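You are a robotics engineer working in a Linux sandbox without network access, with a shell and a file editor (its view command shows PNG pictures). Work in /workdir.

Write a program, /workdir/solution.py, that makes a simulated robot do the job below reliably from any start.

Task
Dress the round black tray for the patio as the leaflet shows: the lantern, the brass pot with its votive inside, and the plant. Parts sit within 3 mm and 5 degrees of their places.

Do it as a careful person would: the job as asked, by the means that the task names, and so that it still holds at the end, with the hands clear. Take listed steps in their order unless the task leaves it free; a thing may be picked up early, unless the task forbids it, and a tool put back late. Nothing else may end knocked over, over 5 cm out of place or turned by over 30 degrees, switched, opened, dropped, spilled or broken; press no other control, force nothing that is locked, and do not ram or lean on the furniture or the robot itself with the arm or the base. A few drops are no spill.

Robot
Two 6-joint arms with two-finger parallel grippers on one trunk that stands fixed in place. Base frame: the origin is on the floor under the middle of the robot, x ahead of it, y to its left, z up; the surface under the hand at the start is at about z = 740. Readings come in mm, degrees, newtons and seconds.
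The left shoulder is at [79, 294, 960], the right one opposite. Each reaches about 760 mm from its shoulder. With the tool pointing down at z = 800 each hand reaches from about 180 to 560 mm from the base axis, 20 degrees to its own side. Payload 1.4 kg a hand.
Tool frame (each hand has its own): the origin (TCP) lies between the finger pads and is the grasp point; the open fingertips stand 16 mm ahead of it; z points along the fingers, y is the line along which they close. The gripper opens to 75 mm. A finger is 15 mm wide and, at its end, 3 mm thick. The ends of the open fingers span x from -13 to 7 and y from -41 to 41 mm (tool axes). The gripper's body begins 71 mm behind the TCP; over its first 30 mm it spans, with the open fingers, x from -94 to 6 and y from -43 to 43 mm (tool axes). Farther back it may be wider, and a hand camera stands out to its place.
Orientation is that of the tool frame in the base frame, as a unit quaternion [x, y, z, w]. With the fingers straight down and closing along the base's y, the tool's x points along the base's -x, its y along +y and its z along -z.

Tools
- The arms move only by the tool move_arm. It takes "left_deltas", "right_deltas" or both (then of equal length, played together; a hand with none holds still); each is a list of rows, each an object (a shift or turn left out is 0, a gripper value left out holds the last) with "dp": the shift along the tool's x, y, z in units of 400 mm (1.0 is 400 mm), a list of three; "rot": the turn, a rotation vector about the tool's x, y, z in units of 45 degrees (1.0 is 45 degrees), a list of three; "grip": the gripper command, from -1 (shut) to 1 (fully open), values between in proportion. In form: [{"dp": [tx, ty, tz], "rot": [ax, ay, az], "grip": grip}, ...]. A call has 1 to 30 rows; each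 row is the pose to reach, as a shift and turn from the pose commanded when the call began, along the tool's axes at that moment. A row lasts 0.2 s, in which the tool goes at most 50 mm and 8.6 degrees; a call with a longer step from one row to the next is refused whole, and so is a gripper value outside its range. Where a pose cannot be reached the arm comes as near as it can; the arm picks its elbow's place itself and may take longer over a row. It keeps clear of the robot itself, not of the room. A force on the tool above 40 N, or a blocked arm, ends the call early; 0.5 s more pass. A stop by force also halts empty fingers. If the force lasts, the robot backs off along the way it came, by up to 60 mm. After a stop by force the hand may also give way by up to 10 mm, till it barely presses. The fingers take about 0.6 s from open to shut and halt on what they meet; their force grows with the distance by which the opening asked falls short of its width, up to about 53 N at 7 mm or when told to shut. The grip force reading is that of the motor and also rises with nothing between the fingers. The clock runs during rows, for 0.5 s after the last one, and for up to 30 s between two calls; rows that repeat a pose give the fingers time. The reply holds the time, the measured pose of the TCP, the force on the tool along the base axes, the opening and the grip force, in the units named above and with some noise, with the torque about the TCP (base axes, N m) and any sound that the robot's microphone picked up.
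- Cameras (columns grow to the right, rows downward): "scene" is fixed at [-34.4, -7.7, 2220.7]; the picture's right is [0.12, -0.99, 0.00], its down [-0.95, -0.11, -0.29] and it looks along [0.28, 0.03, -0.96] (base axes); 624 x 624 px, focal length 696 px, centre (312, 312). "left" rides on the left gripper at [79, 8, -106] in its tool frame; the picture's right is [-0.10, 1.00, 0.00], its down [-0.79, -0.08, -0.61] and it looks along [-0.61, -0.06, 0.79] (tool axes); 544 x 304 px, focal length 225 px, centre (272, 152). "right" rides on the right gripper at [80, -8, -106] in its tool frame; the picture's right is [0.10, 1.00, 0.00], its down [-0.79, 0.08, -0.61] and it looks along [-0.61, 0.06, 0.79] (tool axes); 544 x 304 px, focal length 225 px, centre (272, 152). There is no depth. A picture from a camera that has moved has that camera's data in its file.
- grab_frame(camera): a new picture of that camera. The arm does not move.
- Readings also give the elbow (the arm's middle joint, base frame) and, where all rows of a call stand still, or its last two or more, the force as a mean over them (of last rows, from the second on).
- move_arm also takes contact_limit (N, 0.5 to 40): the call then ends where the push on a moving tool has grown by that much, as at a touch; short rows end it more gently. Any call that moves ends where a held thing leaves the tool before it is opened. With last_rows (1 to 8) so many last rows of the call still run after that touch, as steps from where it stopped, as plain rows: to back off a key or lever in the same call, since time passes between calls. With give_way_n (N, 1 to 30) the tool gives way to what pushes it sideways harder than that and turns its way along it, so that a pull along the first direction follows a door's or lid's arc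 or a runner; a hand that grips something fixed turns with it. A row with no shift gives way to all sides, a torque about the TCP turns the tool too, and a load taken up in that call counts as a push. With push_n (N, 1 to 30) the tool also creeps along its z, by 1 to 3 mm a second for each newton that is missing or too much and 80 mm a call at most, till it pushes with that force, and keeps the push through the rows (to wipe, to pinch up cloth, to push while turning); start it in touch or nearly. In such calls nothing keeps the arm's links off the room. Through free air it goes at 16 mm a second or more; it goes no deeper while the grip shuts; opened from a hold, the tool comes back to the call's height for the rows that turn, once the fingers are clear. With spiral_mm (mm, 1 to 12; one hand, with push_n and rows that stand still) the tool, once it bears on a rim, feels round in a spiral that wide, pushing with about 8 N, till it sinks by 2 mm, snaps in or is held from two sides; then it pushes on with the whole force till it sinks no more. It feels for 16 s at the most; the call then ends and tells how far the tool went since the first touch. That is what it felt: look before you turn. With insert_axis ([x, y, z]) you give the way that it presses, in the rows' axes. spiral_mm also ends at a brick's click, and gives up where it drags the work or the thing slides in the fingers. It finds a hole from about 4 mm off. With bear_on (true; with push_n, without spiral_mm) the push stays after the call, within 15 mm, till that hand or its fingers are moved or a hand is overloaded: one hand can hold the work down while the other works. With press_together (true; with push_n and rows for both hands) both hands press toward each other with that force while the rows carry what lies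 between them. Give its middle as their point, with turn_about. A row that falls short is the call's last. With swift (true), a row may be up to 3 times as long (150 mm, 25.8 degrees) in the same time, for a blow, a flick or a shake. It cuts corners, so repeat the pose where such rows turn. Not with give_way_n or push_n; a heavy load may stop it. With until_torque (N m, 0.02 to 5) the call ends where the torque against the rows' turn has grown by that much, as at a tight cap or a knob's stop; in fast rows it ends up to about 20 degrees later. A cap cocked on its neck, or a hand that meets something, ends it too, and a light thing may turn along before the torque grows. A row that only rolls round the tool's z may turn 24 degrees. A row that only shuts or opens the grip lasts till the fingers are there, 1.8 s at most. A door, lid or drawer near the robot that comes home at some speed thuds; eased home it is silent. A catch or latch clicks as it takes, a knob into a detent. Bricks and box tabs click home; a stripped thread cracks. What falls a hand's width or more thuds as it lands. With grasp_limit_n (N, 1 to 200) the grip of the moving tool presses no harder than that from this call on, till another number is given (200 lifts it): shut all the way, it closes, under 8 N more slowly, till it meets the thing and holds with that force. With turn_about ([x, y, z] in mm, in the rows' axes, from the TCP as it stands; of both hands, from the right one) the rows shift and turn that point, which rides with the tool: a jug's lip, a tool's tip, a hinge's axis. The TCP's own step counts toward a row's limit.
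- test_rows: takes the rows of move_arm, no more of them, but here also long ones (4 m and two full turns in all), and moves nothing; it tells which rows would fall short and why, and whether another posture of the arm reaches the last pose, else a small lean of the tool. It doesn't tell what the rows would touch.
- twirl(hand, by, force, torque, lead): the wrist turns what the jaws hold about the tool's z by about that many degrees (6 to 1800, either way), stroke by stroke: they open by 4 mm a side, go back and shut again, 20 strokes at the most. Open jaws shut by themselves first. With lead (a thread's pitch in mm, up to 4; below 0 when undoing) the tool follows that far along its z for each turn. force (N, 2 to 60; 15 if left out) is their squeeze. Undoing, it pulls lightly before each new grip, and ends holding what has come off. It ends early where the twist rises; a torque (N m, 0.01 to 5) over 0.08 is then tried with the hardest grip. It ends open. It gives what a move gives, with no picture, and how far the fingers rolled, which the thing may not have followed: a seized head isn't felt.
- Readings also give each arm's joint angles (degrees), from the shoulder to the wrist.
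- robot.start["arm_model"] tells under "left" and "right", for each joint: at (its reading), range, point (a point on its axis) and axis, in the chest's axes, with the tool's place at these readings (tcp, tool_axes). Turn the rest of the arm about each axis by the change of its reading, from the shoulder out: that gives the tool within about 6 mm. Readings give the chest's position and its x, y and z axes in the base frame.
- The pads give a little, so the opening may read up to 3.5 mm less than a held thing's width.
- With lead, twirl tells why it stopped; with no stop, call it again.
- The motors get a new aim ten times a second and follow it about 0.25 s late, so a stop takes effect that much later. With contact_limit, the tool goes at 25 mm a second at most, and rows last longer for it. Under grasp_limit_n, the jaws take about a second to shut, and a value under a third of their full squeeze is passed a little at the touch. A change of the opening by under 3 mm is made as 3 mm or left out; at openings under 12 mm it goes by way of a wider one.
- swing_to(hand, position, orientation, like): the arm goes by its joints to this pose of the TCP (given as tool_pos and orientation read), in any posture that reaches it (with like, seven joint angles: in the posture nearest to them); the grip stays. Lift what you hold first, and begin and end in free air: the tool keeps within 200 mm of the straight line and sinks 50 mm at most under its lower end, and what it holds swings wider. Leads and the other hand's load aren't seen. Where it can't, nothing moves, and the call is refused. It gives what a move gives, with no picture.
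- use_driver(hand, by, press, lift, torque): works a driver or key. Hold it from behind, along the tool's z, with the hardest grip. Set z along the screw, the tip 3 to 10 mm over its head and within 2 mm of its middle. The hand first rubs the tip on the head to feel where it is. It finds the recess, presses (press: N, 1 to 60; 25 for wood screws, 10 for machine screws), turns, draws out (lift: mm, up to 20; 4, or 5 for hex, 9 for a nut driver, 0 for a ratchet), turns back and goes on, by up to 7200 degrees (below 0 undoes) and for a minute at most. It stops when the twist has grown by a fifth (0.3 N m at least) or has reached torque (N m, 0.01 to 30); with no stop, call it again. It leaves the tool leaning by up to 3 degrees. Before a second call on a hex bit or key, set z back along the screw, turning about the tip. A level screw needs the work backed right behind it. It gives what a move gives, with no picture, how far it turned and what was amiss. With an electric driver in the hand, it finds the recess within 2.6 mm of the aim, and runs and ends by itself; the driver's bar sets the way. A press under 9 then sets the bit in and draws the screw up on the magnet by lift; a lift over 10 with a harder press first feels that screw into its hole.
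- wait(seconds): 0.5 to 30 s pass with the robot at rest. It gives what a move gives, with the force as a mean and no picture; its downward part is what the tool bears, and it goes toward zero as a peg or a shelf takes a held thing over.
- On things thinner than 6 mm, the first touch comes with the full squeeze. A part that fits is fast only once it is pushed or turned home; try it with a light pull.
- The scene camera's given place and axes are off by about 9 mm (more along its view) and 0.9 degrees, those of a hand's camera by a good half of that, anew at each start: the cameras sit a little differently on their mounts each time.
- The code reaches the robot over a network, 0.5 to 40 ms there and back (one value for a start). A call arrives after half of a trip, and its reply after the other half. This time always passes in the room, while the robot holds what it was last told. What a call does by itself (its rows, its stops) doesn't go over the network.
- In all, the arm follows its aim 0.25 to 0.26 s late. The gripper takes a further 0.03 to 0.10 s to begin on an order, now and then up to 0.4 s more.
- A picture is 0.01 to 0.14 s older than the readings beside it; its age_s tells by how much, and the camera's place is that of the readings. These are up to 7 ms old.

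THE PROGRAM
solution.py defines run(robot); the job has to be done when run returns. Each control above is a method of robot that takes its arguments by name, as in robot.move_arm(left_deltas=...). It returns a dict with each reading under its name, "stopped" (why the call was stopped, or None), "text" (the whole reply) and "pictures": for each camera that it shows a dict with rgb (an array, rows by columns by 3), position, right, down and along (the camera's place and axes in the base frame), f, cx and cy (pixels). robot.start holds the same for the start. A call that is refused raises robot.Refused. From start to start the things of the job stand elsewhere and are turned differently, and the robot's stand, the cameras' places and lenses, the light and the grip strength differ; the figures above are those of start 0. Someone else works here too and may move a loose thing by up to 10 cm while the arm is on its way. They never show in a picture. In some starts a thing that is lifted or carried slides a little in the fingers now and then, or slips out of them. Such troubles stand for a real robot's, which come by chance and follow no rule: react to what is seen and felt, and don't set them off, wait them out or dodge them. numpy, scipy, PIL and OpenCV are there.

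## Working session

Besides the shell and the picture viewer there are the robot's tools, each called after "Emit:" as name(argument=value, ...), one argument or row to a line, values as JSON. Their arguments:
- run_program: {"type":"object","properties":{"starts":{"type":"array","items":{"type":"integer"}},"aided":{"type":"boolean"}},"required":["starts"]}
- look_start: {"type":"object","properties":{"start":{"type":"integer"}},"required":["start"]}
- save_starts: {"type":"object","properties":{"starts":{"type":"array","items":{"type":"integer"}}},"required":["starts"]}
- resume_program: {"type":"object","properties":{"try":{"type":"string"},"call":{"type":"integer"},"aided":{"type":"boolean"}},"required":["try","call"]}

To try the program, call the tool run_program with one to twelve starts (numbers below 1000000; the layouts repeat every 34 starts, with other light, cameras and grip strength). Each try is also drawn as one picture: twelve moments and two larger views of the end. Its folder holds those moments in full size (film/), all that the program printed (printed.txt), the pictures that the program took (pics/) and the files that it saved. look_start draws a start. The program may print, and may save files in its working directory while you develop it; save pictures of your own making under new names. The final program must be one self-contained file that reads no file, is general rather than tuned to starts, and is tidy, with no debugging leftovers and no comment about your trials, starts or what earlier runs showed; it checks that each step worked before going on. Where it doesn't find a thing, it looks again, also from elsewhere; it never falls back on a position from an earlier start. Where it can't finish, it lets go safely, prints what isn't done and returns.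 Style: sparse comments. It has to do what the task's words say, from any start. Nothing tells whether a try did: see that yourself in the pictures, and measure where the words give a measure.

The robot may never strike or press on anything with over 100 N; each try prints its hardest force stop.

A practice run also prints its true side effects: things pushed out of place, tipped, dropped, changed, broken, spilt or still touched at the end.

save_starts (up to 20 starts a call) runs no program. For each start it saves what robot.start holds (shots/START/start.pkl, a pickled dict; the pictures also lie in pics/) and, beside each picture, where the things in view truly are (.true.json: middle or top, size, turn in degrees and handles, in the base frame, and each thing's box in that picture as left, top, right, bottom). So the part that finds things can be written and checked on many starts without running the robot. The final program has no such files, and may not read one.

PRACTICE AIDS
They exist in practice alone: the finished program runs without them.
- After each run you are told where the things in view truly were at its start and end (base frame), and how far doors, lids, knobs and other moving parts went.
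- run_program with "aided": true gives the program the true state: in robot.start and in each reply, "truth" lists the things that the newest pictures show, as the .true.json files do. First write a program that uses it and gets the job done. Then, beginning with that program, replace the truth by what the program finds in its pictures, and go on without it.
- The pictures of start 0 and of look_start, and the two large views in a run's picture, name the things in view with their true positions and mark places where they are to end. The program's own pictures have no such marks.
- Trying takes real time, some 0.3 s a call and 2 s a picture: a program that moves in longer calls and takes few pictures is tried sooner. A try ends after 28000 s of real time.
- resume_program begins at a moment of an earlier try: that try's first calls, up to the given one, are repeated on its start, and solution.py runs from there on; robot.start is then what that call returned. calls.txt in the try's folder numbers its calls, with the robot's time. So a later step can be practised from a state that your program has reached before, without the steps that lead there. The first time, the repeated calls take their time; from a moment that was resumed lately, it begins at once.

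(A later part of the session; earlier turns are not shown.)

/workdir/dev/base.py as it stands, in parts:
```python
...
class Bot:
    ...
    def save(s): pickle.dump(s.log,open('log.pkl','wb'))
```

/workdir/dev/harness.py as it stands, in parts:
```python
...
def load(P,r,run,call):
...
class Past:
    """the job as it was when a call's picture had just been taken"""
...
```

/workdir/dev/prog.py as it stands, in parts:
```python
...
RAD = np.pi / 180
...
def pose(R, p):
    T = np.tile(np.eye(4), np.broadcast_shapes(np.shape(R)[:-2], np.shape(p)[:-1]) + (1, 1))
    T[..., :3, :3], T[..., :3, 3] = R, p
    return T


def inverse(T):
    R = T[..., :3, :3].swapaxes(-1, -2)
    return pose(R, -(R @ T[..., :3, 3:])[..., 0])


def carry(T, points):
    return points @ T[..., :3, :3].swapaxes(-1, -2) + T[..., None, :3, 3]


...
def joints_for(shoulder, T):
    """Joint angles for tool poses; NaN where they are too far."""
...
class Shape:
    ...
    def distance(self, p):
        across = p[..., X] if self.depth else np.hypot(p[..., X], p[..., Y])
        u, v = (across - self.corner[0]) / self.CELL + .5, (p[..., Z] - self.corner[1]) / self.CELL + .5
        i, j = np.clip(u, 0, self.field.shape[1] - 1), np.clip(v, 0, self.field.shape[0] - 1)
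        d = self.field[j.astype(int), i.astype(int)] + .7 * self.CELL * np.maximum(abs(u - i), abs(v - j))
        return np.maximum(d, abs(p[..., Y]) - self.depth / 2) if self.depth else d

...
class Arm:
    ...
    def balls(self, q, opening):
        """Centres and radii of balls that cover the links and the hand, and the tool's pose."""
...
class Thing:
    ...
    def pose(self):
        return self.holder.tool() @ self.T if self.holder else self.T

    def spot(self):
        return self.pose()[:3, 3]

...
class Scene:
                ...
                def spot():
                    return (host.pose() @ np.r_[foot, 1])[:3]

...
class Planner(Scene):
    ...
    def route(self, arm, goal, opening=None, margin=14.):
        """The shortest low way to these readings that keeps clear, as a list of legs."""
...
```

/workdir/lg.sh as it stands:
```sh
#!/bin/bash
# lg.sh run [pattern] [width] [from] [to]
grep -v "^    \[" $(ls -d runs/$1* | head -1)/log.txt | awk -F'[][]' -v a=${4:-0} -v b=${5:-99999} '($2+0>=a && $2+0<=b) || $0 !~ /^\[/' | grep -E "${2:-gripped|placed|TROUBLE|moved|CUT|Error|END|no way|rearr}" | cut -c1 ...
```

```bash
cd /workdir && cat src/e_scene.py
```

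```text
# ---------------------------------------------------------------- the scene

SLIDES = (.8, (1, 1, 3), 2), (.8, (2, 2, 13), 3), (.5, (7, 7, 9), 10)
SHOVES = (.62, (5, 5, .3), (.3, .3, 4)), (.62, (12, 12, 1), (1, 1, 10))
SPRIG_RESTS = (23, [0]), (63, [0]), (45, [-20, 20, 40]), (107, [90]), (130, [0, 30, 60])
SPRIG_PROBES = np.array(
    [(r, z, 0) for r, z in ((0, 72), (0, 86), (0, 101), (0, 116), (0, 130), (12, 85), (-12, 85), (13, 102), (-13, 102), (11, 119), (-11, 119))]
    + [(0, z, 1) for z in (4, 12, 20, 28, 36, 44, 52)]
    + [(r, z, 2) for r, z in ((28, 85), (-28, 85), (28, 115), (-28, 115), (0, 145), (14, 141), (-14, 141))]
    + [(r, z, 3) for r, z in ((0, -6), (9, 15), (-9, 15), (9, 35), (-9, 35), (12, 54), (-12, 54))], float)
SLAB = Shape([(-152, 0), (152, 0), (152, 68), (-152, 68)], depth=1040), shift(z=829)
PROP = Shape([(0, 0), (193, 0), (134, 265)], depth=250)
BOARD = np.array([(20, -210, 40), (20, 210, 40), (134, 210, 265), (134, -210, 265)], float)
TRUNK = Shape([(-130, 0), (50, 0), (50, 550), (-130, 550)], depth=280), shift(z=890)


class Scene:
    """All that is known about the arms and the things, and the ways to learn more by looking."""

    def __init__(self, robot):
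        self.robot, self.belief = robot, Belief()
        self.left, self.right = self.arms = [Arm(self, name) for name in ('left', 'right')]
        self.parts = {name: Thing(self.belief, name) for name in SHAPES if name not in ('hand', 'sprig')}
        self.sprigs = [Thing(self.belief, 'sprig') for _ in HOLES]
        self.tray, self.planter, self.leaflet, self.block = (self.parts[name] for name in ('tray', 'planter', 'leaflet', 'block'))
        self.wood, self.setbacks = {}, 0
        self.random = np.random.default_rng(0)

    def known(self):
        return [thing for thing in [*self.parts.values(), *self.sprigs] if thing.T is not None]

    def bodies(self, ignore=()):
        """Shapes and poses of the things and of the robot's stand."""
        things = [thing for thing in self.known() if thing not in ignore]
        return [(thing.shape, thing.pose()) for thing in things] + [(PROP, self.leaflet.T)] * (self.leaflet in things) + [SLAB]

    def other(self, arm):
        return self.right if arm is self.left else self.left

    def look(self, arm, *first):
        """Takes a picture and refines all estimates by it."""
        picture = self.robot.grab_frame(camera=arm.name)['pictures'][arm.name]
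        axes = Rotation.from_matrix(np.transpose([picture[k] for k in ('right', 'down', 'along')])).as_matrix()
        arm.moved(joints_for(arm.shoulder, pose(axes, picture['position']) @ inverse(arm.mount)))
        view = View(picture['rgb'], arm)
        dbg_view(self, view, 'before', first)
        if arm.hand_looks < 4 and arm.width > OPEN - 1 and not arm.held:
            self.see_hand(view)
        view.mask_hand()
        view.mask_arm(self.other(arm))
        eye = arm.camera()[:3, 3]
        rest = sorted(self.known(), key=lambda thing: norm(thing.spot() - eye) / thing.shape.radius ** .5)
        for thing in [*first, *(thing for thing in rest if thing not in first)]:
            self.track(view, thing, thing in first or thing.missed > 0)
        view.camera, view.q, view.lash = arm.camera(), arm.q, arm.lash
        dbg_view(self, view, 'after', first)
        return view

    def absorb(self, fit, relative, blur):
        H = np.linalg.solve(np.eye(6) + fit.H * blur ** 2, fit.H)

        def measure():
            T, J = relative()
            return gap(fit.T, T) + fit.rest, J

        self.belief.fuse(measure, H)

    def rest(self, thing, host, spot, play):
        """Takes into account that a thing stands flat on a spot of its host, within some play."""
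        def measure():
            left = np.r_[spot() - thing.spot(), np.cross(thing.pose()[:3, 2], [0, 0, 1])]
            return left, thing.jacobian() - lever(thing.spot() - host.spot()) @ host.jacobian() * [[1], [1], [1], [0], [0], [0]]

        self.belief.fuse(measure, np.diag(sigmas((play, play, .6), (.3, .3, 1e3)) ** -2))

    def see_hand(self, view):
        arm = view.arm

        def relative():
            lens, J = arm.lens(), np.zeros((6, len(self.belief.P)))
            J[:, arm.index[LENS]] = -both(lens).T @ lever(-lens[:3, 3])
            return inverse(lens), J

        T, J = relative()
        fit = view.fit(SHAPES['hand'], T, J @ self.belief.P @ J.T)
        dbg('hand', arm.name, fit and (fit.count, round(fit.match, 2)))
        if fit and fit.match > .6:
            self.absorb(fit, relative, sigmas(.25, .25))
            arm.hand_looks += 1

    def relative(self, arm, thing):
        """A thing's pose as an arm's camera sees it, and how that depends on the estimates."""
        camera = arm.camera()
        return inverse(camera) @ thing.pose(), both(camera).T @ (thing.jacobian() - arm.jacobian(thing.spot(), True))

    def in_front(self, arm, thing):
        back = inverse(arm.camera())
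        return [(shape, back @ T) for shape, T in self.bodies([thing])]

    def covered(self, thing):
        """Whether a part as wide as it stands or hangs close over it, and shades its edges."""
        offsets = [other.spot() - thing.spot() for other in self.parts.values()
                   if other is not thing and other.T is not None and -8 < other.shape.radius - thing.shape.radius < 40]
        return not thing.holder and any(norm(off[:2]) < 20 and -2 < off[Z] < thing.shape.height + 12 for off in offsets)

    def track(self, view, thing, follow=False):
        """Refines the estimates by one thing's outline. follow: also if it has moved a little."""
        arm = view.arm
        T, J = self.relative(arm, thing)
        if norm(T[:3, 3]) > 700 or not len(view.visible(thing.shape, T)):
            return None
        S, others = J @ self.belief.P @ J.T, self.in_front(arm, thing)
        fit, moved = view.fit(thing.shape, T, S, others, thing.shaded), None
        axes = both(arm.camera())
        for content, *slip in (SLIDES if thing.holder else SHOVES) if follow and fit and fit.count >= 24 else ():
            if fit.match < content / (1 + (thing is self.tray)):
                again = view.fit(thing.shape, T, S + axes.T @ thing.spread(*slip) @ axes, others, thing.shaded)
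                if again and again.match > max(.6, fit.match + (1 - content) / 2 + 3 / fit.count) and again.count > .7 * fit.count:
                    dbg('moved', thing.name, fit.match, again.match, gap(again.T, fit.T) / sigmas(1, 1))
                    fit, moved = again, slip
        for slide in (-8, 8, -16, 16) if follow and thing.shape.tip and fit and fit.count >= 20 and fit.match < .8 else ():
            slip = 4 * abs(thing.pose()[:3, 2]), 0
            again = view.fit(thing.shape, T @ shift(z=slide), S + axes.T @ thing.spread(*slip) @ axes, others)
            if again and again.match > max(.87, fit.match + .12 + 2 / fit.count) and again.count > .9 * fit.count:
                dbg('moved along', slide, fit.count, fit.match, again.count, again.match, gap(again.T, fit.T) / sigmas(1, 1))
                fit, moved = again, (4 * slip[0] + 1, 1)
        if moved:
            thing.loosen(*moved)
        view.fits[thing] = fit
        if fit and fit.match > .45:
            self.absorb(fit, lambda: self.relative(arm, thing), sigmas((.2, .2, .4), .35))
            thing.missed = 0
        elif fit and fit.count >= 30 and fit.match < .25 and not self.covered(thing):
            thing.missed += 1
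        return fit

    def revisit(self, views, thing):
        """Tracks a newly found thing in earlier pictures."""
        for view in views:
            arm = view.arm
            now = arm.q, arm.lash
            arm.moved(view.q)
            arm.lash = view.lash
            self.track(view, thing)
            view.camera = arm.camera()
            arm.moved(now[0])
            arm.lash = now[1]

    def colours(self, view):
        if not hasattr(view, 'masks'):
            view.masks = view.colours(self.wood.get(view.arm, 235 * WOOD))
        return view.masks

    def learn_wood(self, views):
        """The table's colour in an arm's camera, taken from around the tray."""
        found = []
        for view in views:
            ring = carry(inverse(view.camera), self.tray.spot() + circle(185, 0, np.arange(0, 6.28, .02)))
            found.extend(sample(view.rgb, pixels(ring))[view.shows(ring)])
            vars(view).pop('masks', None)
        found = np.array(found, float)
        self.wood[views[0].arm] = np.median(found[found[:, 0] > 1.4 * found[:, 2]], axis=0)

    def candidates(self, views, shape, xs, ys, z, yaws, blur, lying):
        """The likeliest poses of a shape on a grid of places, best first."""
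        x, y = grid(xs, ys)
        spots = np.c_[x, y, z + 0 * x]
        posture, marks, eye = np.eye(4), shape.paint, np.array([200., 0, 400] if yaws is None else [0, 0, 500.])
        if lying:
            posture, marks = shape.on_side, [(.6 * shape.radius, shape.radius, marks[0][2])]
            eye = np.array([-2 * shape.height, 0, shape.height / 2])
        painted, seen = np.zeros((2, len(marks) or 1, len(x)))
        for view, (k, (r, height, colour)) in itertools.product(views, enumerate(marks)):
            ring = circle(r, height, np.arange(8) * np.pi / 4)
            points = carry(inverse(view.camera), spots[:, None] + ring)
            seen[k] += view.shows(points).mean(1)
            painted[k] += (sample(self.colours(view)[colour], pixels(points), cv2.INTER_NEAREST) * (points[..., Z] > 25)).mean(1)
        paint = (painted / (seen + .15) + .05).prod(0) ** (1 / len(painted)) if marks else 1 + 0 * x
        for thing in self.known():
            if thing.name not in ('tray', 'sprig') and not thing.holder and (z == TABLE or lying):
                paint *= thing.shape.distance(carry(inverse(thing.T), spots + [0, 0, 2])) > max(shape.radius - 25, 8 if lying else -9)
        chosen = np.argsort(-paint)[:min((paint > .25).sum(), 2000 if lying else 16000)]
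        sums, edges = np.zeros((2, len(chosen), 1 if yaws is None else len(yaws))), shape.sketch(eye)
        for view, k in itertools.product(views, range(sums.shape[2])):
            sight = view.camera[:3, 3] - spots[chosen]
            facing = np.arctan2(sight[:, Y], sight[:, X]) if yaws is None else yaws[k]
            poses = inverse(view.camera) @ shift(*spots[chosen].T) @ spin(Z, facing) @ posture
            ahead = (abs(pixels(poses[:, :3, 3]) - CENTRE) < CENTRE + shape.span * FOCAL / 150).all(1) | (shape.span > 150)
            if ahead.any():
                sums[:, ahead, k] += np.clip(400 / norm(sight[ahead], axis=1), 0, 1) ** 2 * view.score(edges, poses[ahead], blur)
        scores, found = sums[0] / (sums[1] + .4) * paint[chosen, None], []
        for i in np.argsort(-scores.max(1)):
            if all(norm(spots[chosen[i]] - T[:3, 3]) > 20 for T in found):
                found.append(shift(*spots[chosen[i]]) @ spin(Z, 0 if yaws is None else yaws[scores[i].argmax()]))
                dbg('  cand', spots[chosen[i]], round(scores[i].max(), 2), round(paint[chosen[i]], 2), level=2)
                if len(found) == 4:
                    break
        return [T @ spin(Z, half_turn) @ posture for T in found for half_turn in (0, np.pi)[:1 + lying]]

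    def turn_planter(self, views, T):
        """The planter's pose, turned so that its holes lie on those in the pictures."""
        poses = T @ spin(Z, np.arange(0, 90, 3) * RAD)
        dots = np.vstack([hole + circle(r, 0, np.arange(8) * np.pi / 4) for hole in HOLES for r in (3, 6)])
        total = 0
        for view in views:
            points = carry(inverse(view.camera) @ poses, dots)
            light = view.lab[..., 0]
            rough = abs(cv2.GaussianBlur(light, (0, 0), .6) - cv2.GaussianBlur(light, (0, 0), 2.5))
            clear = ~SHAPES['planter'].hides(carry(poses, dots).reshape(-1, 3) - T[:3, 3], view.camera[:3, 3] - T[:3, 3], 6., 3.)
            total = total + (np.minimum(sample(rough, pixels(points)), 8) * view.shows(points) * clear.reshape(len(poses), -1)).sum(1)
        return poses[np.argmax(total)]

    def find(self, thing, views, z=TABLE, near=None, reach=170, lying=False, lean=0.):
        """Searches pictures for a thing: standing, leaning by about so many degrees or lying. True if it was found."""
        xs, ys, yaws, blur, doubt = np.arange(130, 860, 4.), np.arange(-660, 720, 4.), None, 1.5, 5
        if lying:
            yaws, blur = np.arange(0, 180, 12) * RAD, 2
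        elif thing is self.tray:
            xs, ys, blur, doubt = np.arange(200, 640, 8.), np.arange(-260, 340, 8.), 4, 20
        elif thing is self.leaflet:
            x, y, _ = self.tray.spot()
            xs, ys, yaws, blur = x + np.arange(160, 330, 5.), y + np.arange(-240, 240, 7.), np.arange(-18, 19, 2) * RAD, 2
        elif thing.name == 'block':
            yaws, blur = np.arange(0, 90, 9) * RAD, 2
        if near is not None:
            xs, ys = xs[abs(xs - near[X]) < reach], ys[abs(ys - near[Y]) < reach]
        thing.T, thing.holder, best = None, None, (0, None)
        sigma = sigmas((doubt, doubt, doubt / 2 + lean / 2), (doubt / 8 + lean, doubt / 8 + lean, 3 + 4 * lying))
        for T in self.candidates(views, thing.shape, xs, ys, z, yaws, blur, lying):
            if thing is self.planter and not lying:
                T = self.turn_planter(views, T)
            good, count = 0, 12
            for view in views:
                back = inverse(view.camera)
                S = both(back) * sigma ** 2 @ both(back).T
                others = [(shape, back @ there) for shape, there in self.bodies()]
                fit = norm((back @ T)[:3, 3]) < 700 and view.fit(thing.shape, back @ T, S, others)
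                if fit:
                    good, count = good + fit.match * fit.count, count + fit.count
            dbg('  try', thing.name, T[:3, 3], round(good / count, 2), count, level=2)
            merit = (good / count - .5) * (count if lying else 1)
            if merit > best[0] + .1 * (best[1] is not None):
                best = merit, T
        if best[1] is not None:
            thing.put(best[1], sigma if lying or lean else sigmas((doubt, doubt, .15), (.1, .1, 5 * (thing is not self.tray))))
            self.revisit(sorted(views, key=lambda view: norm(view.camera[:3, 3] - thing.spot())), thing)
        dbg('find', thing.name, thing.T is not None and thing.spot(), round(best[0], 2))
        return thing.T is not None

    def greenery(self, view):
        """How green each pixel is, and the height of what may hide a sprig there."""
        rgb = cv2.GaussianBlur(np.float32(view.rgb), (0, 0), .8) * np.float32(WOOD / self.wood[view.arm])
        red, green, blue = cv2.split(rgb)
        excess = (green - np.maximum(red, blue)) / (green + red + .03)
        cover = np.where(view.free > 0, 0, 2000).astype(np.float32)
        back = inverse(view.camera)
        for shape, T in self.bodies([self.tray, *self.sprigs]):
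            points = carry(T, subdivide(BOARD[[0, 1, 2, 3, 0]], 20) if shape is self.leaflet.shape else shape.skin)
            seen = carry(back, points)
            seen = seen[seen[:, Z] > 15]
            if len(seen) > 2 and shape is not PROP:
                inside = cv2.fillConvexPoly(np.zeros_like(view.free), cv2.convexHull(np.int32(pixels(seen))), 1)
                cover = np.maximum(cover, np.float32(inside * points[:, Z].max()))
                excess -= inside * (.08 * (shape is self.planter.shape) + (shape is self.leaflet.shape))
        return np.clip((excess - .03) / .09, 0, 1) * view.free, cover

    @staticmethod
    def sprig_shares(maps, middles, axes):
        """The green share of the leaves, the stem and beside each, given the leaves' middle and the way the top points."""
        total, weight = np.zeros((2, 4, len(middles)))
        for view, (green, cover) in maps:
            eye = view.camera[:3, 3]
            across = unit(np.cross(axes, eye - middles))
            points = middles[:, None] + SPRIG_PROBES[:, :1] * across[:, None] + (SPRIG_PROBES[:, 1:2] - LEAVES) * axes[:, None]
            seen = carry(inverse(view.camera), points)
            uv = pixels(seen)
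            value = sample(green, uv)
            counts = view.shows(seen) & ((value > .5) | (sample(cover, uv, cv2.INTER_NEAREST) < points[..., Z]))
            near = np.clip(400 / norm(eye - middles, axis=1), 0, 1.3) ** 2
            for k in range(4):
                group = SPRIG_PROBES[:, 2] == k
                total[k] += near * (value * counts)[:, group].mean(1)
                weight[k] += near * counts[:, group].mean(1)
        return total / (weight + .12)

    def leafy(self, view, sprig):
        T = sprig.pose()
        shares = self.sprig_shares([(view, self.greenery(view))], (T @ [0, 0, LEAVES, 1])[None, :3], T[None, :3, 2])
        dbg('leafy', shares[:, 0])
        return shares[0, 0] > .55

    def sprig_score(self, maps, middles, axes):
        """How well sprigs fit the pictures. One that does not lie flat on the table needs something to rest on."""
        leaves, stem, by_leaves, by_stem = self.sprig_shares(maps, middles, axes)
        points = middles + np.array([0, 40, 70, 95])[:, None, None] * -axes
        room = np.min([shape.distance(carry(inverse(T), points)) for shape, T in self.bodies([self.leaflet, *self.sprigs])], 0)
        propped = (room[0] < 30) | (room[1:].min(0) < 10)
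        raised = np.maximum(abs(middles[:, Z] - TABLE - 23), 80 * abs(axes[:, Z]))
        sunk = np.maximum(np.maximum(TABLE + 2 - points[3, :, Z], TABLE + 20 - points[0, :, Z]), np.minimum(16 - room[0], 20))
        return (leaves * (.6 + .6 * stem - .35 * by_stem - .3 * by_leaves)
                - np.clip(.015 * (raised - 3), 0, np.where(propped, .06, .4)) - .015 * np.maximum(sunk, 0))

    def socket(self, sprig, near):
        """Takes a sprig to stand in the hole of the block or the planter that is close to this point. False if there is none."""
        for host, holes in (self.block, SOCKETS), (self.planter, HOLES):
            for foot in holes - [0, 0, SPRIG_DEPTH] if host.T is not None else ():
                def spot():
                    return (host.pose() @ np.r_[foot, 1])[:3]

                if norm((spot() - near)[:2]) < 22:
                    sprig.put(shift(*spot()), sigmas(8, 3))
                    self.rest(sprig, host, spot, .7)
                    sprig.loosen(0, 2)
                    return True
        return False

    def find_sprigs(self, views, sprigs):
        """Searches pictures for these sprigs; those that do not show become unknown."""
        maps = [(view, self.greenery(view)) for view in views]
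        random = np.random.default_rng(0)
        x, y = grid(np.arange(130, 870, 7.), np.arange(-700, 330, 7.))

        def erase(sprig):
            for view, (green, cover) in maps:
                seen = carry(inverse(view.camera) @ sprig.pose(), sprig.shape.skin * [1.1, 1.1, 1])
                for part in (seen[sprig.shape.skin[:, Z] > 60], seen[sprig.shape.skin[:, Z] < 65]):
                    if part[:, Z].min() > 15:
                        hull = cv2.convexHull(np.int32(pixels(part)))
                        cv2.fillConvexPoly(green, hull, 0)
                        cv2.fillConvexPoly(cover, hull, 2000)

        def likeliest(height, rises):
            spots, total, weight = np.c_[x, y, TABLE + height + 0 * x], 0, .3
            for view, (green, cover) in maps:
                seen = carry(inverse(view.camera), spots)
                value = sample(cv2.blur(green, (7, 7)), pixels(seen))
                counts = view.shows(seen) & ((value > .4) | (sample(cover, pixels(seen), cv2.INTER_NEAREST) < spots[:, Z]))
                total, weight = total + value * counts, weight + counts
            heading, rise = grid(np.arange(0, 360, 8 if rises != [90] else 360) * RAD, np.array(rises) * RAD)
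            middles = spots[np.argsort(-total / weight)[:240]][random.permutation(240)[:150 // len(rises)]].repeat(len(rise), 0)
            axes = np.tile(circle(np.cos(rise), np.sin(rise), heading), (len(middles) // len(rise), 1))
            free = [1, 1, rises != [0]]
            for mm, share, keep in ((5, .12, 25), (3, .07, 10), (1.5, .03, 3)):
                best = np.argsort(-self.sprig_score(maps, middles, axes))[:keep].repeat(600 // keep)
                middles = middles[best] + random.normal(size=(len(best), 3)) * mm * free
                axes = unit(axes[best] + random.normal(size=(len(best), 3)) * share * free)
            scores = self.sprig_score(maps, middles, axes)
            return scores.max(), middles[scores.argmax()], axes[scores.argmax()]

        for sprig in self.sprigs:
            if sprig in sprigs:
                sprig.T = sprig.holder = None
            elif sprig.T is not None:
                erase(sprig)
        for sprig in sprigs:
            score, middle, axis = max((likeliest(*rest) for rest in SPRIG_RESTS), key=lambda found: found[0])
            dbg('sprig', middle - 32 * axis, axis, score)
            if score < .5:
                return
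            if axis[Z] < .9 or not self.socket(sprig, middle):
                sprig.put(along(axis, middle - LEAVES * axis), sigmas((4, 4, 2), (1.5, 1.5, 3)) if abs(axis[Z]) < .01 else sigmas(4, 3))
            self.revisit(views, sprig)
            erase(sprig)
```

```bash
cd /workdir && ./lg.sh 033_start304 "" 170 | head -70; ./lg.sh 033_start338 "rearr|gripped sprig|placed sprig|TROUBLE" 170; grep -n "class Past" -A32 dev/harness.py
```

```text
[53] TROUBLE Trouble('the planter is not where it was')
[70] gripped planter 4.7
[91] placed planter [('planter', np.float64(0.7))]
[101] gripped pot 4.9
[123] placed pot [('pot', np.float64(0.7))]
[135] gripped lantern base 55.6
[152] placed lantern base [('lantern base', np.float64(0.8))]
[162] gripped votive 39.4
[192] placed votive [('pot', np.float64(0.9)), ('votive', np.float64(1.0))]
[202] gripped candle 44.9
[222] placed candle [('lantern base', np.float64(0.9)), ('candle', np.float64(0.3))]
[232] gripped sleeve 6.2
[298] TROUBLE Trouble('the sleeve does not go into its place')
[298] TROUBLE in recovery no free way for the left arm
[298] TROUBLE in recovery no free way for the left arm
[313] gripped sleeve 5.3
[390] TROUBLE Trouble('the sleeve does not go into its place')
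[390] TROUBLE in recovery no free way for the left arm
[390] TROUBLE in recovery no free way for the left arm
[404] gripped sleeve 6.8
[407] moved sleeve 0.44 0.64 [-0.14  0.44  0.31  0.17 -0.14 -0.26]
[480] TROUBLE Trouble('the sleeve does not go into its place')
[480] TROUBLE in recovery no free way for the right arm
[480] TROUBLE in recovery no free way for the right arm
[495] gripped sleeve 6.2
[497] CUT left stopped in row 19 (left hand): the held thing left the tool; the commanded pose is now the measured one []
[497] TROUBLE Trouble('the left arm was stopped')
[505] moved candle 0.36 0.94 [ 4.98 -5.43 -2.61 -0.08 -1.09  1.64]
[517] gripped sleeve 7.9
[540] moved sleeve 0.55 0.73 [ 0.46  0.19  1.65 -0.71  1.93  0.01]
[589] TROUBLE Trouble('the sleeve does not go into its place')
[589] TROUBLE in recovery no free way for the right arm
[589] TROUBLE in recovery no free way for the right arm
[604] gripped sleeve 6.2
[664] placed sleeve [('lantern base', np.float64(22.2)), ('candle', np.float64(22.5)), ('sleeve', np.float64(22.1))]
[677] gripped sleeve 5.9
[689] moved candle 0.35 1.0 [-1.03  3.07  0.63  1.76  1.84 -4.64]
[693] moved lantern base 0.38 0.82 [-1.43  1.54  3.99  0.25  0.15  0.02]
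[699] gripped candle 45.2
[702] moved candle 0.56 0.93 [ -1.09 -22.82  14.18  -2.95  -0.4    0.46]
[724] gripped lantern base 56.3
[745] placed lantern base [('lantern base', np.float64(0.7))]
[755] gripped candle 45.2
[795] placed candle [('lantern base', np.float64(0.9)), ('candle', np.float64(1.1))]
[805] gripped sleeve 6.1
[860] placed sleeve [('lantern base', np.float64(0.7)), ('candle', np.float64(0.9)), ('sleeve', np.float64(1.1))]
[872] gripped pot lid 16.9
[876] CUT right stopped in row 6 (right hand): the held thing left the tool; the commanded pose is now the measured one []
[876] TROUBLE Trouble('the right arm was stopped')
[880] moved sprig 0.0 1.0 [-3.02  6.66  5.61  0.   -0.55  0.64]
[894] gripped pot lid 16.9
[929] placed pot lid [('pot', np.float64(0.6)), ('votive', np.float64(1.3)), ('pot lid', np.float64(0.5))]
[941] gripped lantern lid 23.0
[960] placed lantern lid [('lantern base', np.float64(1.1)), ('candle', np.float64(1.0)), ('sleeve', np.float64(1.1)), ('lantern lid', np.float64(0.5))]
[988] gripped sprig 35.9
[1030] placed sprig
[1043] gripped sprig 37.3
[1081] placed sprig
[1085] rearrange 2.33 7 False
[1093] gripped sprig 5.2
[1119] gripped sprig 35.1
[1156] placed sprig
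[1161] rearrange 3.04 7 False
[1167] moved sprig 0.04 0.62 [-8.53 -1.18  2.43 -0.56  2.25 -0.85]
[1171] gripped sprig 5.1
[1196] gripped sprig 35.4
[1234] placed sprig
[1241] END cpu 238.93 calls 1241
[366] gripped sprig 36.1
[404] placed sprig
[417] gripped sprig 37.6
[455] placed sprig
[459] rearrange 2.33 7 False
[467] gripped sprig 5.2
[493] gripped sprig 38.0
[529] placed sprig
[534] rearrange 3.08 7 False
[543] gripped sprig 5.5
[568] gripped sprig 37.8
[604] placed sprig
62:class Past:
63-    """the job as it was when a call's picture had just been taken"""
64-    def __init__(s,run):
65-        import glob
66-        d=sorted(glob.glob(f'/workdir/runs/{run}*'))[0];s.log=pickle.load(open(d+'/log.pkl','rb'));s.snaps=pickle.load(open(d+'/snaps.pkl','rb'));s.dir=d
67-    def at(s,call):
68-        job,arm,first=pickle.loads(s.snaps[call]);pic=dict(s.log[call][2]['pictures'][arm.name]);pic['rgb']=rgb_of(s.log,call,arm.name)
69-        class R:
70-            def grab_frame(_,camera): return {'pictures':{camera:pic}}
71-        job.robot=R();return job,arm,first
```

```bash
cd /workdir && cat > t105.py <<'E'
import sys, json, numpy as np
sys.path.insert(0, '/workdir/dev')
import prog as P, harness as H
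from prog import *
np.set_printoptions(precision=1, suppress=True, linewidth=200)
past = H.Past('033_start338')
calls = sorted(c for c in past.snaps if 465 <= c <= 480); print(calls)
job, arm, first = past.at([c for c in calls if c > 467][1])
print(arm.name, arm.held and arm.held.name, arm.q / RAD, job.block.spot(), arm.held and arm.held.T)
def q_of(n):
    j = json.load(open(f'runs/032_start304/pics/{n}_right.json'))
    axes = Rotation.from_matrix(np.transpose([j[k] for k in ('right', 'down', 'along')])).as_matrix()
    return joints_for(arm.shoulder, pose(axes, j['position']) @ inverse(arm.mount))
a, b = q_of(534), q_of(537)
print(a / RAD, b / RAD)
arm.q = a
legs = job.route(arm, b)
for leg in legs:
    print('leg', len(leg))
    centres, radii, T = arm.balls(leg, arm.width)
    d = job.block.shape.distance(carry(inverse(job.block.T), centres)) - radii
    skin = carry(T @ arm.held.T, arm.held.shape.skin)
    ds = job.block.shape.distance(carry(inverse(job.block.T), skin)).min(1)
    for k in range(0, len(leg), 2):
        print(T[k, :3, 3], leg[k] / RAD, 'hand', d[k].min().round(1), d[k].argmin(), 'sprig', ds[k].round(1), skin[k, :, 2].min().round(1))
E
OMP_NUM_THREADS=1 python t105.py; grep -n "" runs/033_start338/log.txt | awk -F'[][]' '$2>=467 && $2<=478' | cut -c1-200
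```

```text
[465, 468, 470, 473, 477, 479]
right sprig [-24.6  63.4  47.3  45.2   1.   31.5] [ 437.4 -450.4  739. ] [[  0.3  -0.1   0.9 -20. ]
 [ -0.2  -1.   -0.   -1.9]
 [  0.9  -0.2  -0.3  16.7]
 [  0.    0.    0.    1. ]]
[-24.7  63.4  47.1  45.1   0.9  31.3] [ 10.2  11.8 135.6  23.   19.7 -68.1]
leg 5
[ 587.4 -514.3  806.3] [-24.7  63.4  47.1  45.1   0.9  31.3] hand 64.6 27 sprig 22.9 774.2
[ 587.4 -514.3  821.3] [-24.6  62.8  44.8  48.    0.9  31.3] hand 75.1 27 sprig 31.9 789.2
[ 587.4 -514.3  836.3] [-24.6  62.4  42.   51.1   0.9  31.3] hand 82.5 125 sprig 41.0 804.2
leg 29
[ 587.4 -514.3  836.3] [-24.6  62.4  42.   51.1   0.9  31.3] hand 82.5 125 sprig 41.0 804.2
[ 569.2 -494.9  836.3] [-23.7  55.2  55.6  45.2   3.4  22.9] hand 73.1 111 sprig 26.8 804.1
[ 551.1 -475.5  836.3] [-22.6  49.7  65.7  41.3   5.7  14.7] hand 65.1 105 sprig 25.0 804.1
[ 532.9 -456.1  836.3] [-21.3  44.9  74.2  38.5   7.8   6.6] hand 55.0 95 sprig 25.0 804.0
[ 514.7 -436.7  836.3] [-19.8  40.6  81.6  36.5   9.8  -1.4] hand 43.8 95 sprig 25.0 804.0
[ 496.6 -417.2  836.3] [-18.   36.6  88.4  34.9  11.5  -9.3] hand 40.5 95 sprig 25.0 804.0
[ 478.4 -397.8  836.3] [-16.1  32.7  94.6  33.8  13.  -17. ] hand 40.1 95 sprig 25.0 803.9
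[ 460.3 -378.4  836.3] [-13.9  29.  100.4  33.   14.4 -24.4] hand 40.2 95 sprig 25.0 803.9
[ 442.1 -359.   836.3] [-11.5  25.4 105.9  32.5  15.5 -31.7] hand 40.3 95 sprig 25.6 803.9
[ 423.9 -339.6  836.3] [ -8.7  21.8 111.   32.3  16.5 -38.7] hand 48.7 99 sprig 28.2 803.9
[ 405.8 -320.2  836.3] [ -5.7  18.4 115.8  32.2  17.4 -45.4] hand 60.7 111 sprig 34.6 803.9
[ 387.6 -300.8  836.3] [ -2.3  15.  120.3  32.3  18.1 -51.7] hand 69.7 125 sprig 39.6 803.9
[ 369.5 -281.4  836.3] [  1.5  11.8 124.4  32.5  18.7 -57.7] hand 82.7 133 sprig 46.0 803.9
[ 351.3 -262.   836.3] [  5.6   8.6 128.2  32.8  19.2 -63.1] hand 91.8 15 sprig 53.3 803.9
[ 333.2 -242.6  836.3] [ 10.2   5.7 131.5  33.2  19.7 -68.2] hand 99.4 27 sprig 58.2 804.0
leg 5
[ 333.2 -242.6  836.3] [ 10.2   5.7 131.5  33.2  19.7 -68.2] hand 99.4 27 sprig 58.2 804.0
[ 333.2 -242.6  816.7] [ 10.2   8.6 133.7  28.1  19.7 -68.1] hand 85.7 27 sprig 53.9 784.3
[ 333.2 -242.6  797. ] [ 10.2  11.8 135.6  23.   19.7 -68.1] hand 71.9 27 sprig 53.0 764.7
964:[467] gripped sprig 5.2
965:[468] look 205 right sprg:15/27 blok:21/76
966:[468]      | sprig true [ 561 -468  762] t90 y-144 err [-3.7 -9.1 -0.1] t89.8
967:    [469] play r 12 q [-24.57  62.8   48.44  44.55   1.01  31.5 ] err [ 0.06  0.14 -0.6   0.48  0.03  0.05] way [ 0 -1 -1  1  0  0]
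968:[470] look 206 right sprg:19/58
969:[470]      | sprig true [ 563 -469  794] t90 y-144 err [-4.1 -9.2  1.2] t89.7
970:[470] lifted sprig 5.2 [ 1.6  -1.67  1.78  0.14  0.31 -0.1 ]
971:    [470] go right 3 [ 330.33 -244.36  796.11] [ 10.27  11.57 136.    22.86  19.25 -67.89]
972:    [472] play r 48 q [ 10.59  11.59 135.62  23.22  19.39 -67.8 ] err [ 0.32  0.02 -0.38  0.36  0.14  0.09] way [ 1  1  1 -1  1 -1]
973:[473] look 207 right tray:68/90 leat:20/100
974:[473]      | sprig true [ 325 -279  789] t91 y-10 err [ 1.1 -7.6 -0.2] t90.5
975:    [474] play r 12 q [ 10.53  16.64 137.8   16.18  19.32 -67.7 ] err [ 0.04 -0.02 -0.26  0.22 -0.1   0.18] way [ 0  1  1 -1  0  0]
976:    [476] play r 9 q [ 10.52  10.89 135.56  23.88  19.31 -67.7 ] err [-0.03 -0.15  0.06  0.04  0.   -0.02] way [ 0 -1 -1  1  0  0]
977:[477] look 208 right sprg:44/95 tray:52/96 leat:20/100
978:[477]      | sprig true [ 327 -280  762] t90 y-8 err [-1.5 -8.4  1.7] t89.1
979:    [477] go right 1 [ 321.64 -257.44  861.04] [ 20.83   3.09 129.7   38.03  -4.   -44.81]
980:    [478] play r 10 q [ 20.74   3.13 129.99  38.06  -3.97 -45.1 ] err [-0.09  0.04  0.28  0.03  0.03 -0.29] way [ 1  1 -1  1 -1  1]
```

```bash
cd /workdir && ls runs/033_start338/pics/*.png | sed 's/.*\///' | tr '\n' ' ' | fold -w 200 | tail -6; grep -n "" runs/033_start338/log.txt | awk -F'[][]' '$2>=478 && $2<=496' | cut -c1-200; sed -n 494,530p runs/032_start304/calls.txt | tr '\n' ';'
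```

```text
ng 444_right.png 446_left.png 449_right.png 451_right.png 453_right.png 455_right.png 457_right.png 461_right.png 463_right.png 467_right.png 470_left.png 472_left.png 474_left.png 476_left.png 478_le
ft.png 480_left.png 482_left.png 484_left.png 486_left.png 491_right.png 494_right.png 496_right.png 498_left.png 502_right.png 504_right.png 506_right.png 508_right.png 510_right.png 513_right.png 51
5_right.png 519_right.png 523_right.png 525_right.png 527_right.png 529_right.png 532_right.png 534_right.png 536_right.png 540_right.png 542_right.png 546_right.png 548_left.png 550_left.png 552_left
.png 554_left.png 556_left.png 558_left.png 560_left.png 562_left.png 564_left.png 569_right.png 571_right.png 573_right.png 576_left.png 580_right.png 582_right.png 584_right.png 586_right.png 588_ri
ght.png 592_right.png 594_right.png 597_right.png 602_right.png 604_right.png 606_right.png 608_right.png 610_right.png 612_right.png 614_right.png 618_right.png 620_right.png 623_right.png 626_left.p
ng 628_left.png 630_left.png 633_left.png 635_left.png 637_left.png 639_left.png 641_left.png 646_right.png 648_right.png 650_right.png 652_left.png 658_left.png 662_right.png 980:    [478] play r 10 q [ 20.74   3.13 129.99  38.06  -3.97 -45.1 ] err [-0.09  0.04  0.28  0.03  0.03 -0.29] way [ 1  1 -1  1 -1  1]
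981:[479] look 209 right sprg:38/100 tray:21/100 leat:25/100
982:[479]      | sprig true [ 327 -280  762] t90 y-8 err [-1.6 -8.2  1.4] t89.2
983:[479] choose sprig right 0.44 pitch 48.0
984:[479] choose sprig None inf pitch None
985:    [479] go right 1 [ 321.61 -257.28  860.76] [ 20.85   3.13 129.75  38.03  -3.93 -44.74]
986:    [480] play r 5 q [ 20.68   3.4  129.4   38.    -4.01 -44.7 ] err [-0.17  0.28 -0.35 -0.03 -0.08  0.04] way [ 0  1 -1  0  0  1]
987:[481] look 210 right sprg:38/95 tray:21/100 leat:26/100
988:[481]      | sprig true [ 327 -280  762] t90 y-8 err [-1.5 -8.3  1.9] t88.8
989:    [481] go right 1 [ 318.21 -263.84  862.84] [ 17.92  -2.53 134.59  31.72  -4.96 -27.52]
990:    [482] play r 7 q [ 17.79  -2.51 134.18  32.08  -4.81 -27.7 ] err [-0.13  0.02 -0.41  0.37  0.15 -0.18] way [-1 -1  1 -1 -1  1]
991:[483] look 211 right sprg:38/100 tray:91/97 blok:54/100 plar:67/82 sprg:16/94
992:[483]      | sprig true [ 327 -280  762] t90 y-8 err [-1.4 -7.7  1.6] t88.7
993:[483] choose sprig right 0.43 pitch 48.0
994:    [483] go right 1 [ 311.44 -305.94  827.24] [-35.37  22.11 136.49  31.63  41.22  55.91]
995:    [485] play r 32 q [-34.99  22.08 136.37  31.29  41.12  56.5 ] err [ 0.38 -0.03 -0.12 -0.34 -0.11  0.59] way [-1 -1  1 -1  1  1]
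996:[486] look 212 right sprg:42/90 tray:34/94 leat:16/100 blok:31/100
997:[486]      | sprig true [ 327 -280  762] t90 y-8 err [-1.4 -7.8  1.7] t88.7
998:    [487] play r 8 q [-35.14  27.14 136.47  27.03  41.4   55.99] err [ 0.08 -0.01  0.14  0.51 -0.1  -0.24] way [-1  1  1 -1  1 -1]
999:[488] look 213 right sprg:46/98 tray:26/96 blok:35/100
1000:[488]      | sprig true [ 327 -280  762] t90 y-8 err [-1.3 -7.8  1.7] t88.7
1001:    [489] play r 14 q [-34.08  36.11 135.38  17.98  41.5   58.1 ] err [ 0.17 -0.32  0.69 -0.45 -0.01  1.05] way [ 1  1 -1 -1  1  1]
1002:[490] look 214 right sprg:54/93 blok:40/50
1003:[490]      | sprig true [ 327 -280  762] t90 y-8 err [-1.3 -7.8  1.7] t88.7
1004:[490] at grasp [ 0.35  0.62 -0.03  0.16  0.54 -0.64]
1005:[493] gripped sprig 38.0
1006:[494] look 215 right sprg:54/94 blok:52/100
1007:[494]      | sprig true [ 328 -280  762] t90 y-9 err [-1.7 -7.   2. ] t89.1
1008:    [495] play r 12 q [-33.9   28.83 135.31  24.79  41.48  59.1 ] err [ 0.18 -0.36  0.4  -0.49 -0.02  0.81] way [ 1 -1 -1  1  0  1]
1009:[496] look 216 right sprg:54/94 tray:19/89 blok:46/100
1010:[496]      | sprig true [ 329 -281  793] t90 y-10 err [-0.5 -6.7  1.9] t89.0
1011:[496] lifted sprig 38.0 [ 0.98 -0.53  0.05 -0.57  0.39 -0.34]
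1012:    [496] go right 2 [412.5  -86.81 944.87] [ 36.03   0.07 122.9    6.9  -10.33  12.11]
494 868.3 s move_arm;495 868.3 s grab_frame;496 871.0 s move_arm;497 871.1 s grab_frame;498 872.8 s move_arm;499 872.9 s grab_frame;500 875.0 s move_arm;501 875.0 s grab_frame;502 881.7 s move_arm;503 882.9 s move_arm;504 882.9 s grab_frame;505 885.2 s move_arm;506 885.2 s grab_frame;507 888.7 s move_arm;508 888.8 s grab_frame;509 892.7 s move_arm;510 892.7 s grab_frame;511 896.8 s move_arm;512 896.8 s grab_frame;513 900.9 s move_arm;514 902.6 s move_arm;515 905.7 s move_arm;516 908.0 s move_arm;517 908.1 s grab_frame;518 910.1 s move_arm;519 910.2 s grab_frame;520 913.0 s move_arm;521 913.0 s grab_frame;522 915.3 s move_arm;523 915.4 s grab_frame;524 918.8 s move_arm;525 918.9 s grab_frame;526 920.8 s move_arm;527 922.0 s move_arm;528 923.1 s move_arm;529 923.1 s grab_frame;530 926.3 s move_arm;
```

```bash
cd /workdir && cat > t106.py <<'E'
import sys, json, numpy as np
from PIL import Image, ImageDraw
items = [a.split(':') for a in sys.argv[2:]]; cols = int(sys.argv[1])
w = 1500 // cols; h = w * 304 // 544
sheet = Image.new('RGB', (cols * w, -(-len(items) // cols) * h))
for i, (run, n) in enumerate(items):
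    import glob
    f = glob.glob(f'runs/{run}/pics/{int(n):03d}_*.png')[0]; j = json.load(open(f[:-3] + 'json'))
    im = Image.open(f).convert('RGB').resize((w, h))
    ImageDraw.Draw(im).text((3, 3), f'{run} {n} ' + '%d %d %d' % tuple(j['position']), fill=(255, 255, 0))
    sheet.paste(im, (i % cols * w, i // cols * h))
sheet.save('tmp/sheet.png')
E
A=032_start304; B=033_start338; python t106.py 3 $A:547 $A:551 $A:553 $B:529 $B:532 $B:534 $A:555 $A:559 $A:564 $B:536 $B:540 $B:542
```

```text
(no output)
```

View /workdir/tmp/sheet.png

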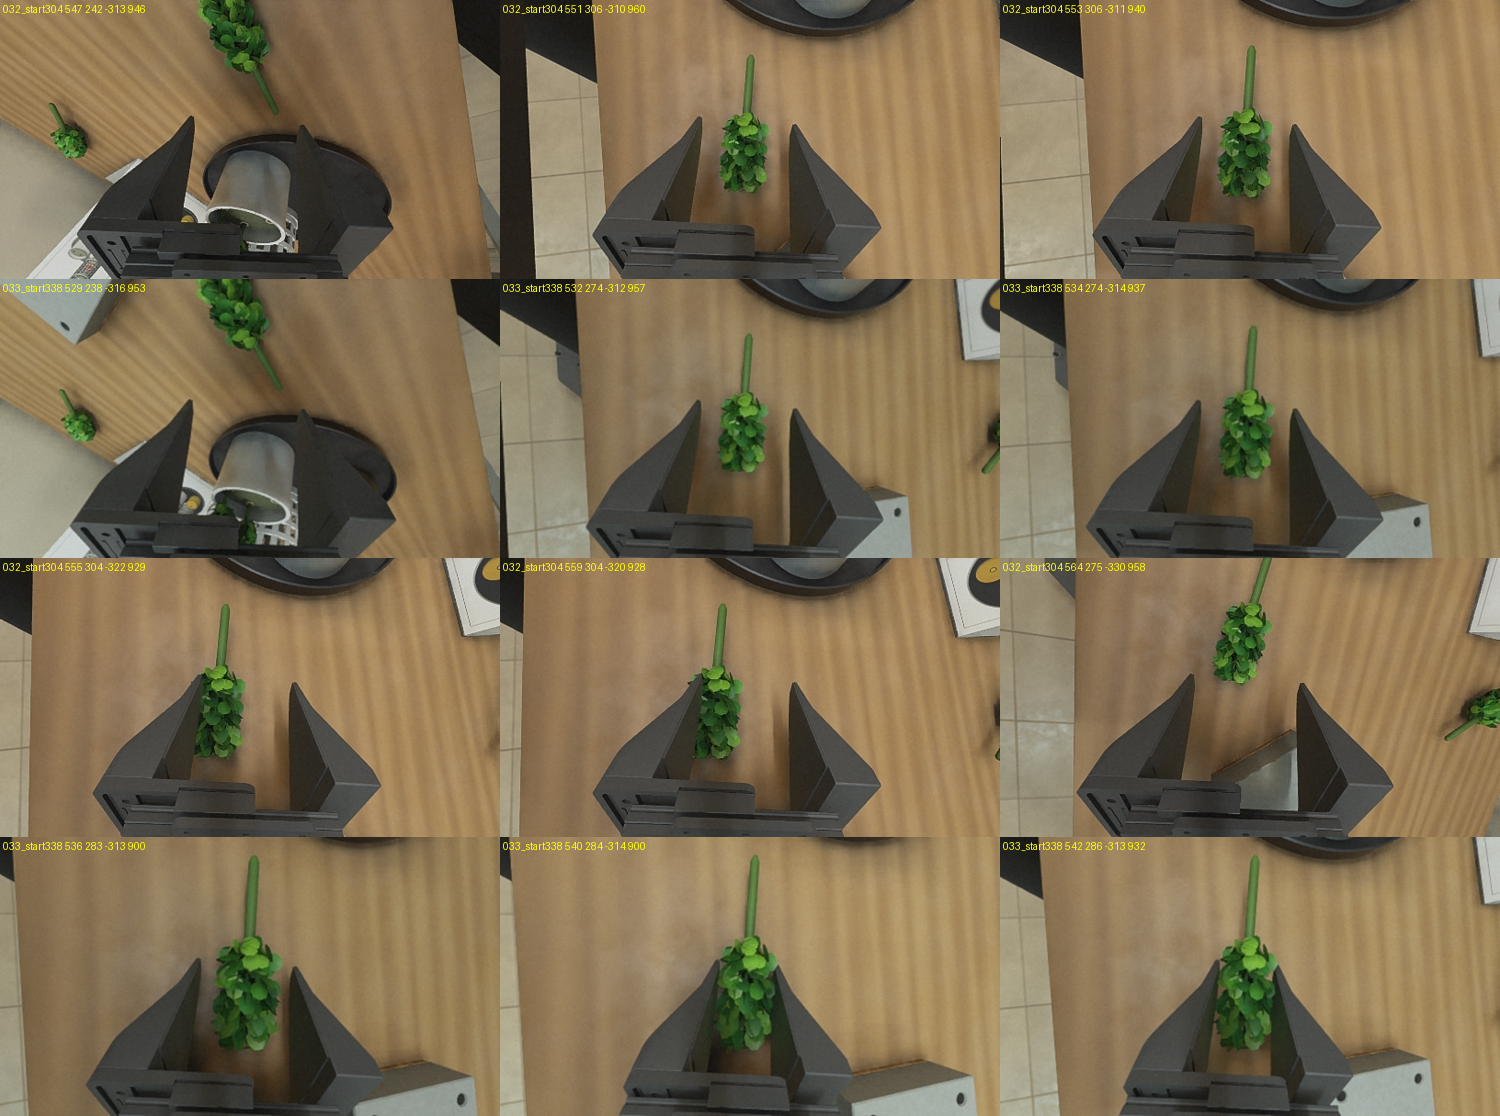

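```bash
cd /workdir && A=032_start304; B=033_start338; python t106.py 3 $A:534 $A:537 $A:541 $B:515 $B:519 $B:523; sed -n 466,480p runs/033_start338/calls.txt | tr '\n' ';'; echo; sed -n 486,496p runs/032_start304/calls.txt | tr '\n' ';'; echo; sed -n 1093,1104p runs/033_start304/calls.txt | tr '\n' ';'; grep -n "" runs/033_start304/log.txt | awk -F'[][]' '$2>=1093 && $2<=1104' | cut -c1-200
```

```text
466 821.5 s move_arm;467 822.6 s move_arm;468 822.6 s grab_frame;469 825.6 s move_arm;470 825.6 s grab_frame;471 832.5 s move_arm;472 836.7 s move_arm;473 836.7 s grab_frame;474 839.8 s move_arm;475 841.5 s move_arm;476 843.8 s move_arm;477 843.8 s grab_frame;478 846.6 s move_arm;479 846.6 s grab_frame;480 848.4 s move_arm;
486 846.9 s grab_frame;487 850.0 s move_arm;488 850.0 s grab_frame;489 856.9 s move_arm;490 861.0 s move_arm;491 861.1 s grab_frame;492 864.2 s move_arm;493 865.9 s move_arm;494 868.3 s move_arm;495 868.3 s grab_frame;496 871.0 s move_arm;
1093 2074.8 s move_arm;1094 2074.8 s grab_frame;1095 2077.9 s move_arm;1096 2077.9 s grab_frame;1097 2085.0 s move_arm;1098 2089.3 s move_arm;1099 2089.4 s grab_frame;1100 2092.5 s move_arm;1101 2094.2 s move_arm;1102 2096.5 s move_arm;1103 2096.5 s grab_frame;1104 2099.3 s move_arm;2171:[1093] gripped sprig 5.2
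2172:[1094] look 469 right sprg:18/39 blok:25/100
2173:[1094]      | sprig true [ 560 -467  762] t90 y-144 err [ -4.  -10.1  -0.5] t90.1
2174:    [1095] play r 12 q [-24.66  63.    47.42  44.13   0.81  31.5 ] err [-0.05 -0.04 -0.92  0.09  0.01 -0.07] way [ 0 -1 -1  1  0  0]
2175:[1096] look 470 right sprg:16/56
2176:[1096]      | sprig true [ 566 -470  798] t91 y-144 err [-2.2 -8.9  1.5] t91.0
2177:[1096] lifted sprig 5.2 [ 3.43 -1.37  1.29  0.65  0.07  1.47]
2178:    [1096] go right 3 [ 330.64 -242.41  796.24] [ 10.73  12.12 135.27  23.68  18.9  -69.34]
2179:    [1098] play r 49 q [ 10.88  11.92 135.5   23.59  18.89 -69.4 ] err [ 0.15 -0.19  0.23 -0.09 -0.01 -0.06] way [ 1  1  1 -1  1 -1]
2180:[1099] look 471 right sprg:16/62 tray:52/98 leat:19/100
2181:[1099]      | sprig true [ 326 -283  789] t90 y-8 err [-2.5 -5.6 -1.9] t90.2
2182:    [1100] play r 12 q [ 10.58  16.71 137.82  16.61  18.89 -69.4 ] err [-0.06 -0.01  0.18 -0.2  -0.09  0.23] way [ 0  1  1 -1  0  0]
2183:    [1102] play r 8 q [ 10.57  11.01 135.82  23.91  18.88 -69.4 ] err [-0.05 -0.03  0.29 -0.28 -0.02 -0.03] way [ 0 -1 -1  1  0  0]
2184:[1103] look 472 right sprg:44/91 tray:53/98 leat:19/100
2185:[1103]      | sprig true [ 327 -284  762] t90 y-7 err [-2.1 -7.  -1.1] t90.0
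2186:    [1103] go right 1 [ 321.42 -261.69  853.79] [ 19.75   3.47 131.02  35.78  -3.92 -45.5 ]
2187:    [1104] play r 10 q [ 19.69   3.63 131.17  35.35  -3.9  -45.51] err [-0.07  0.16  0.15 -0.43  0.02 -0.01] way [ 1  1 -1  1 -1  1]
```

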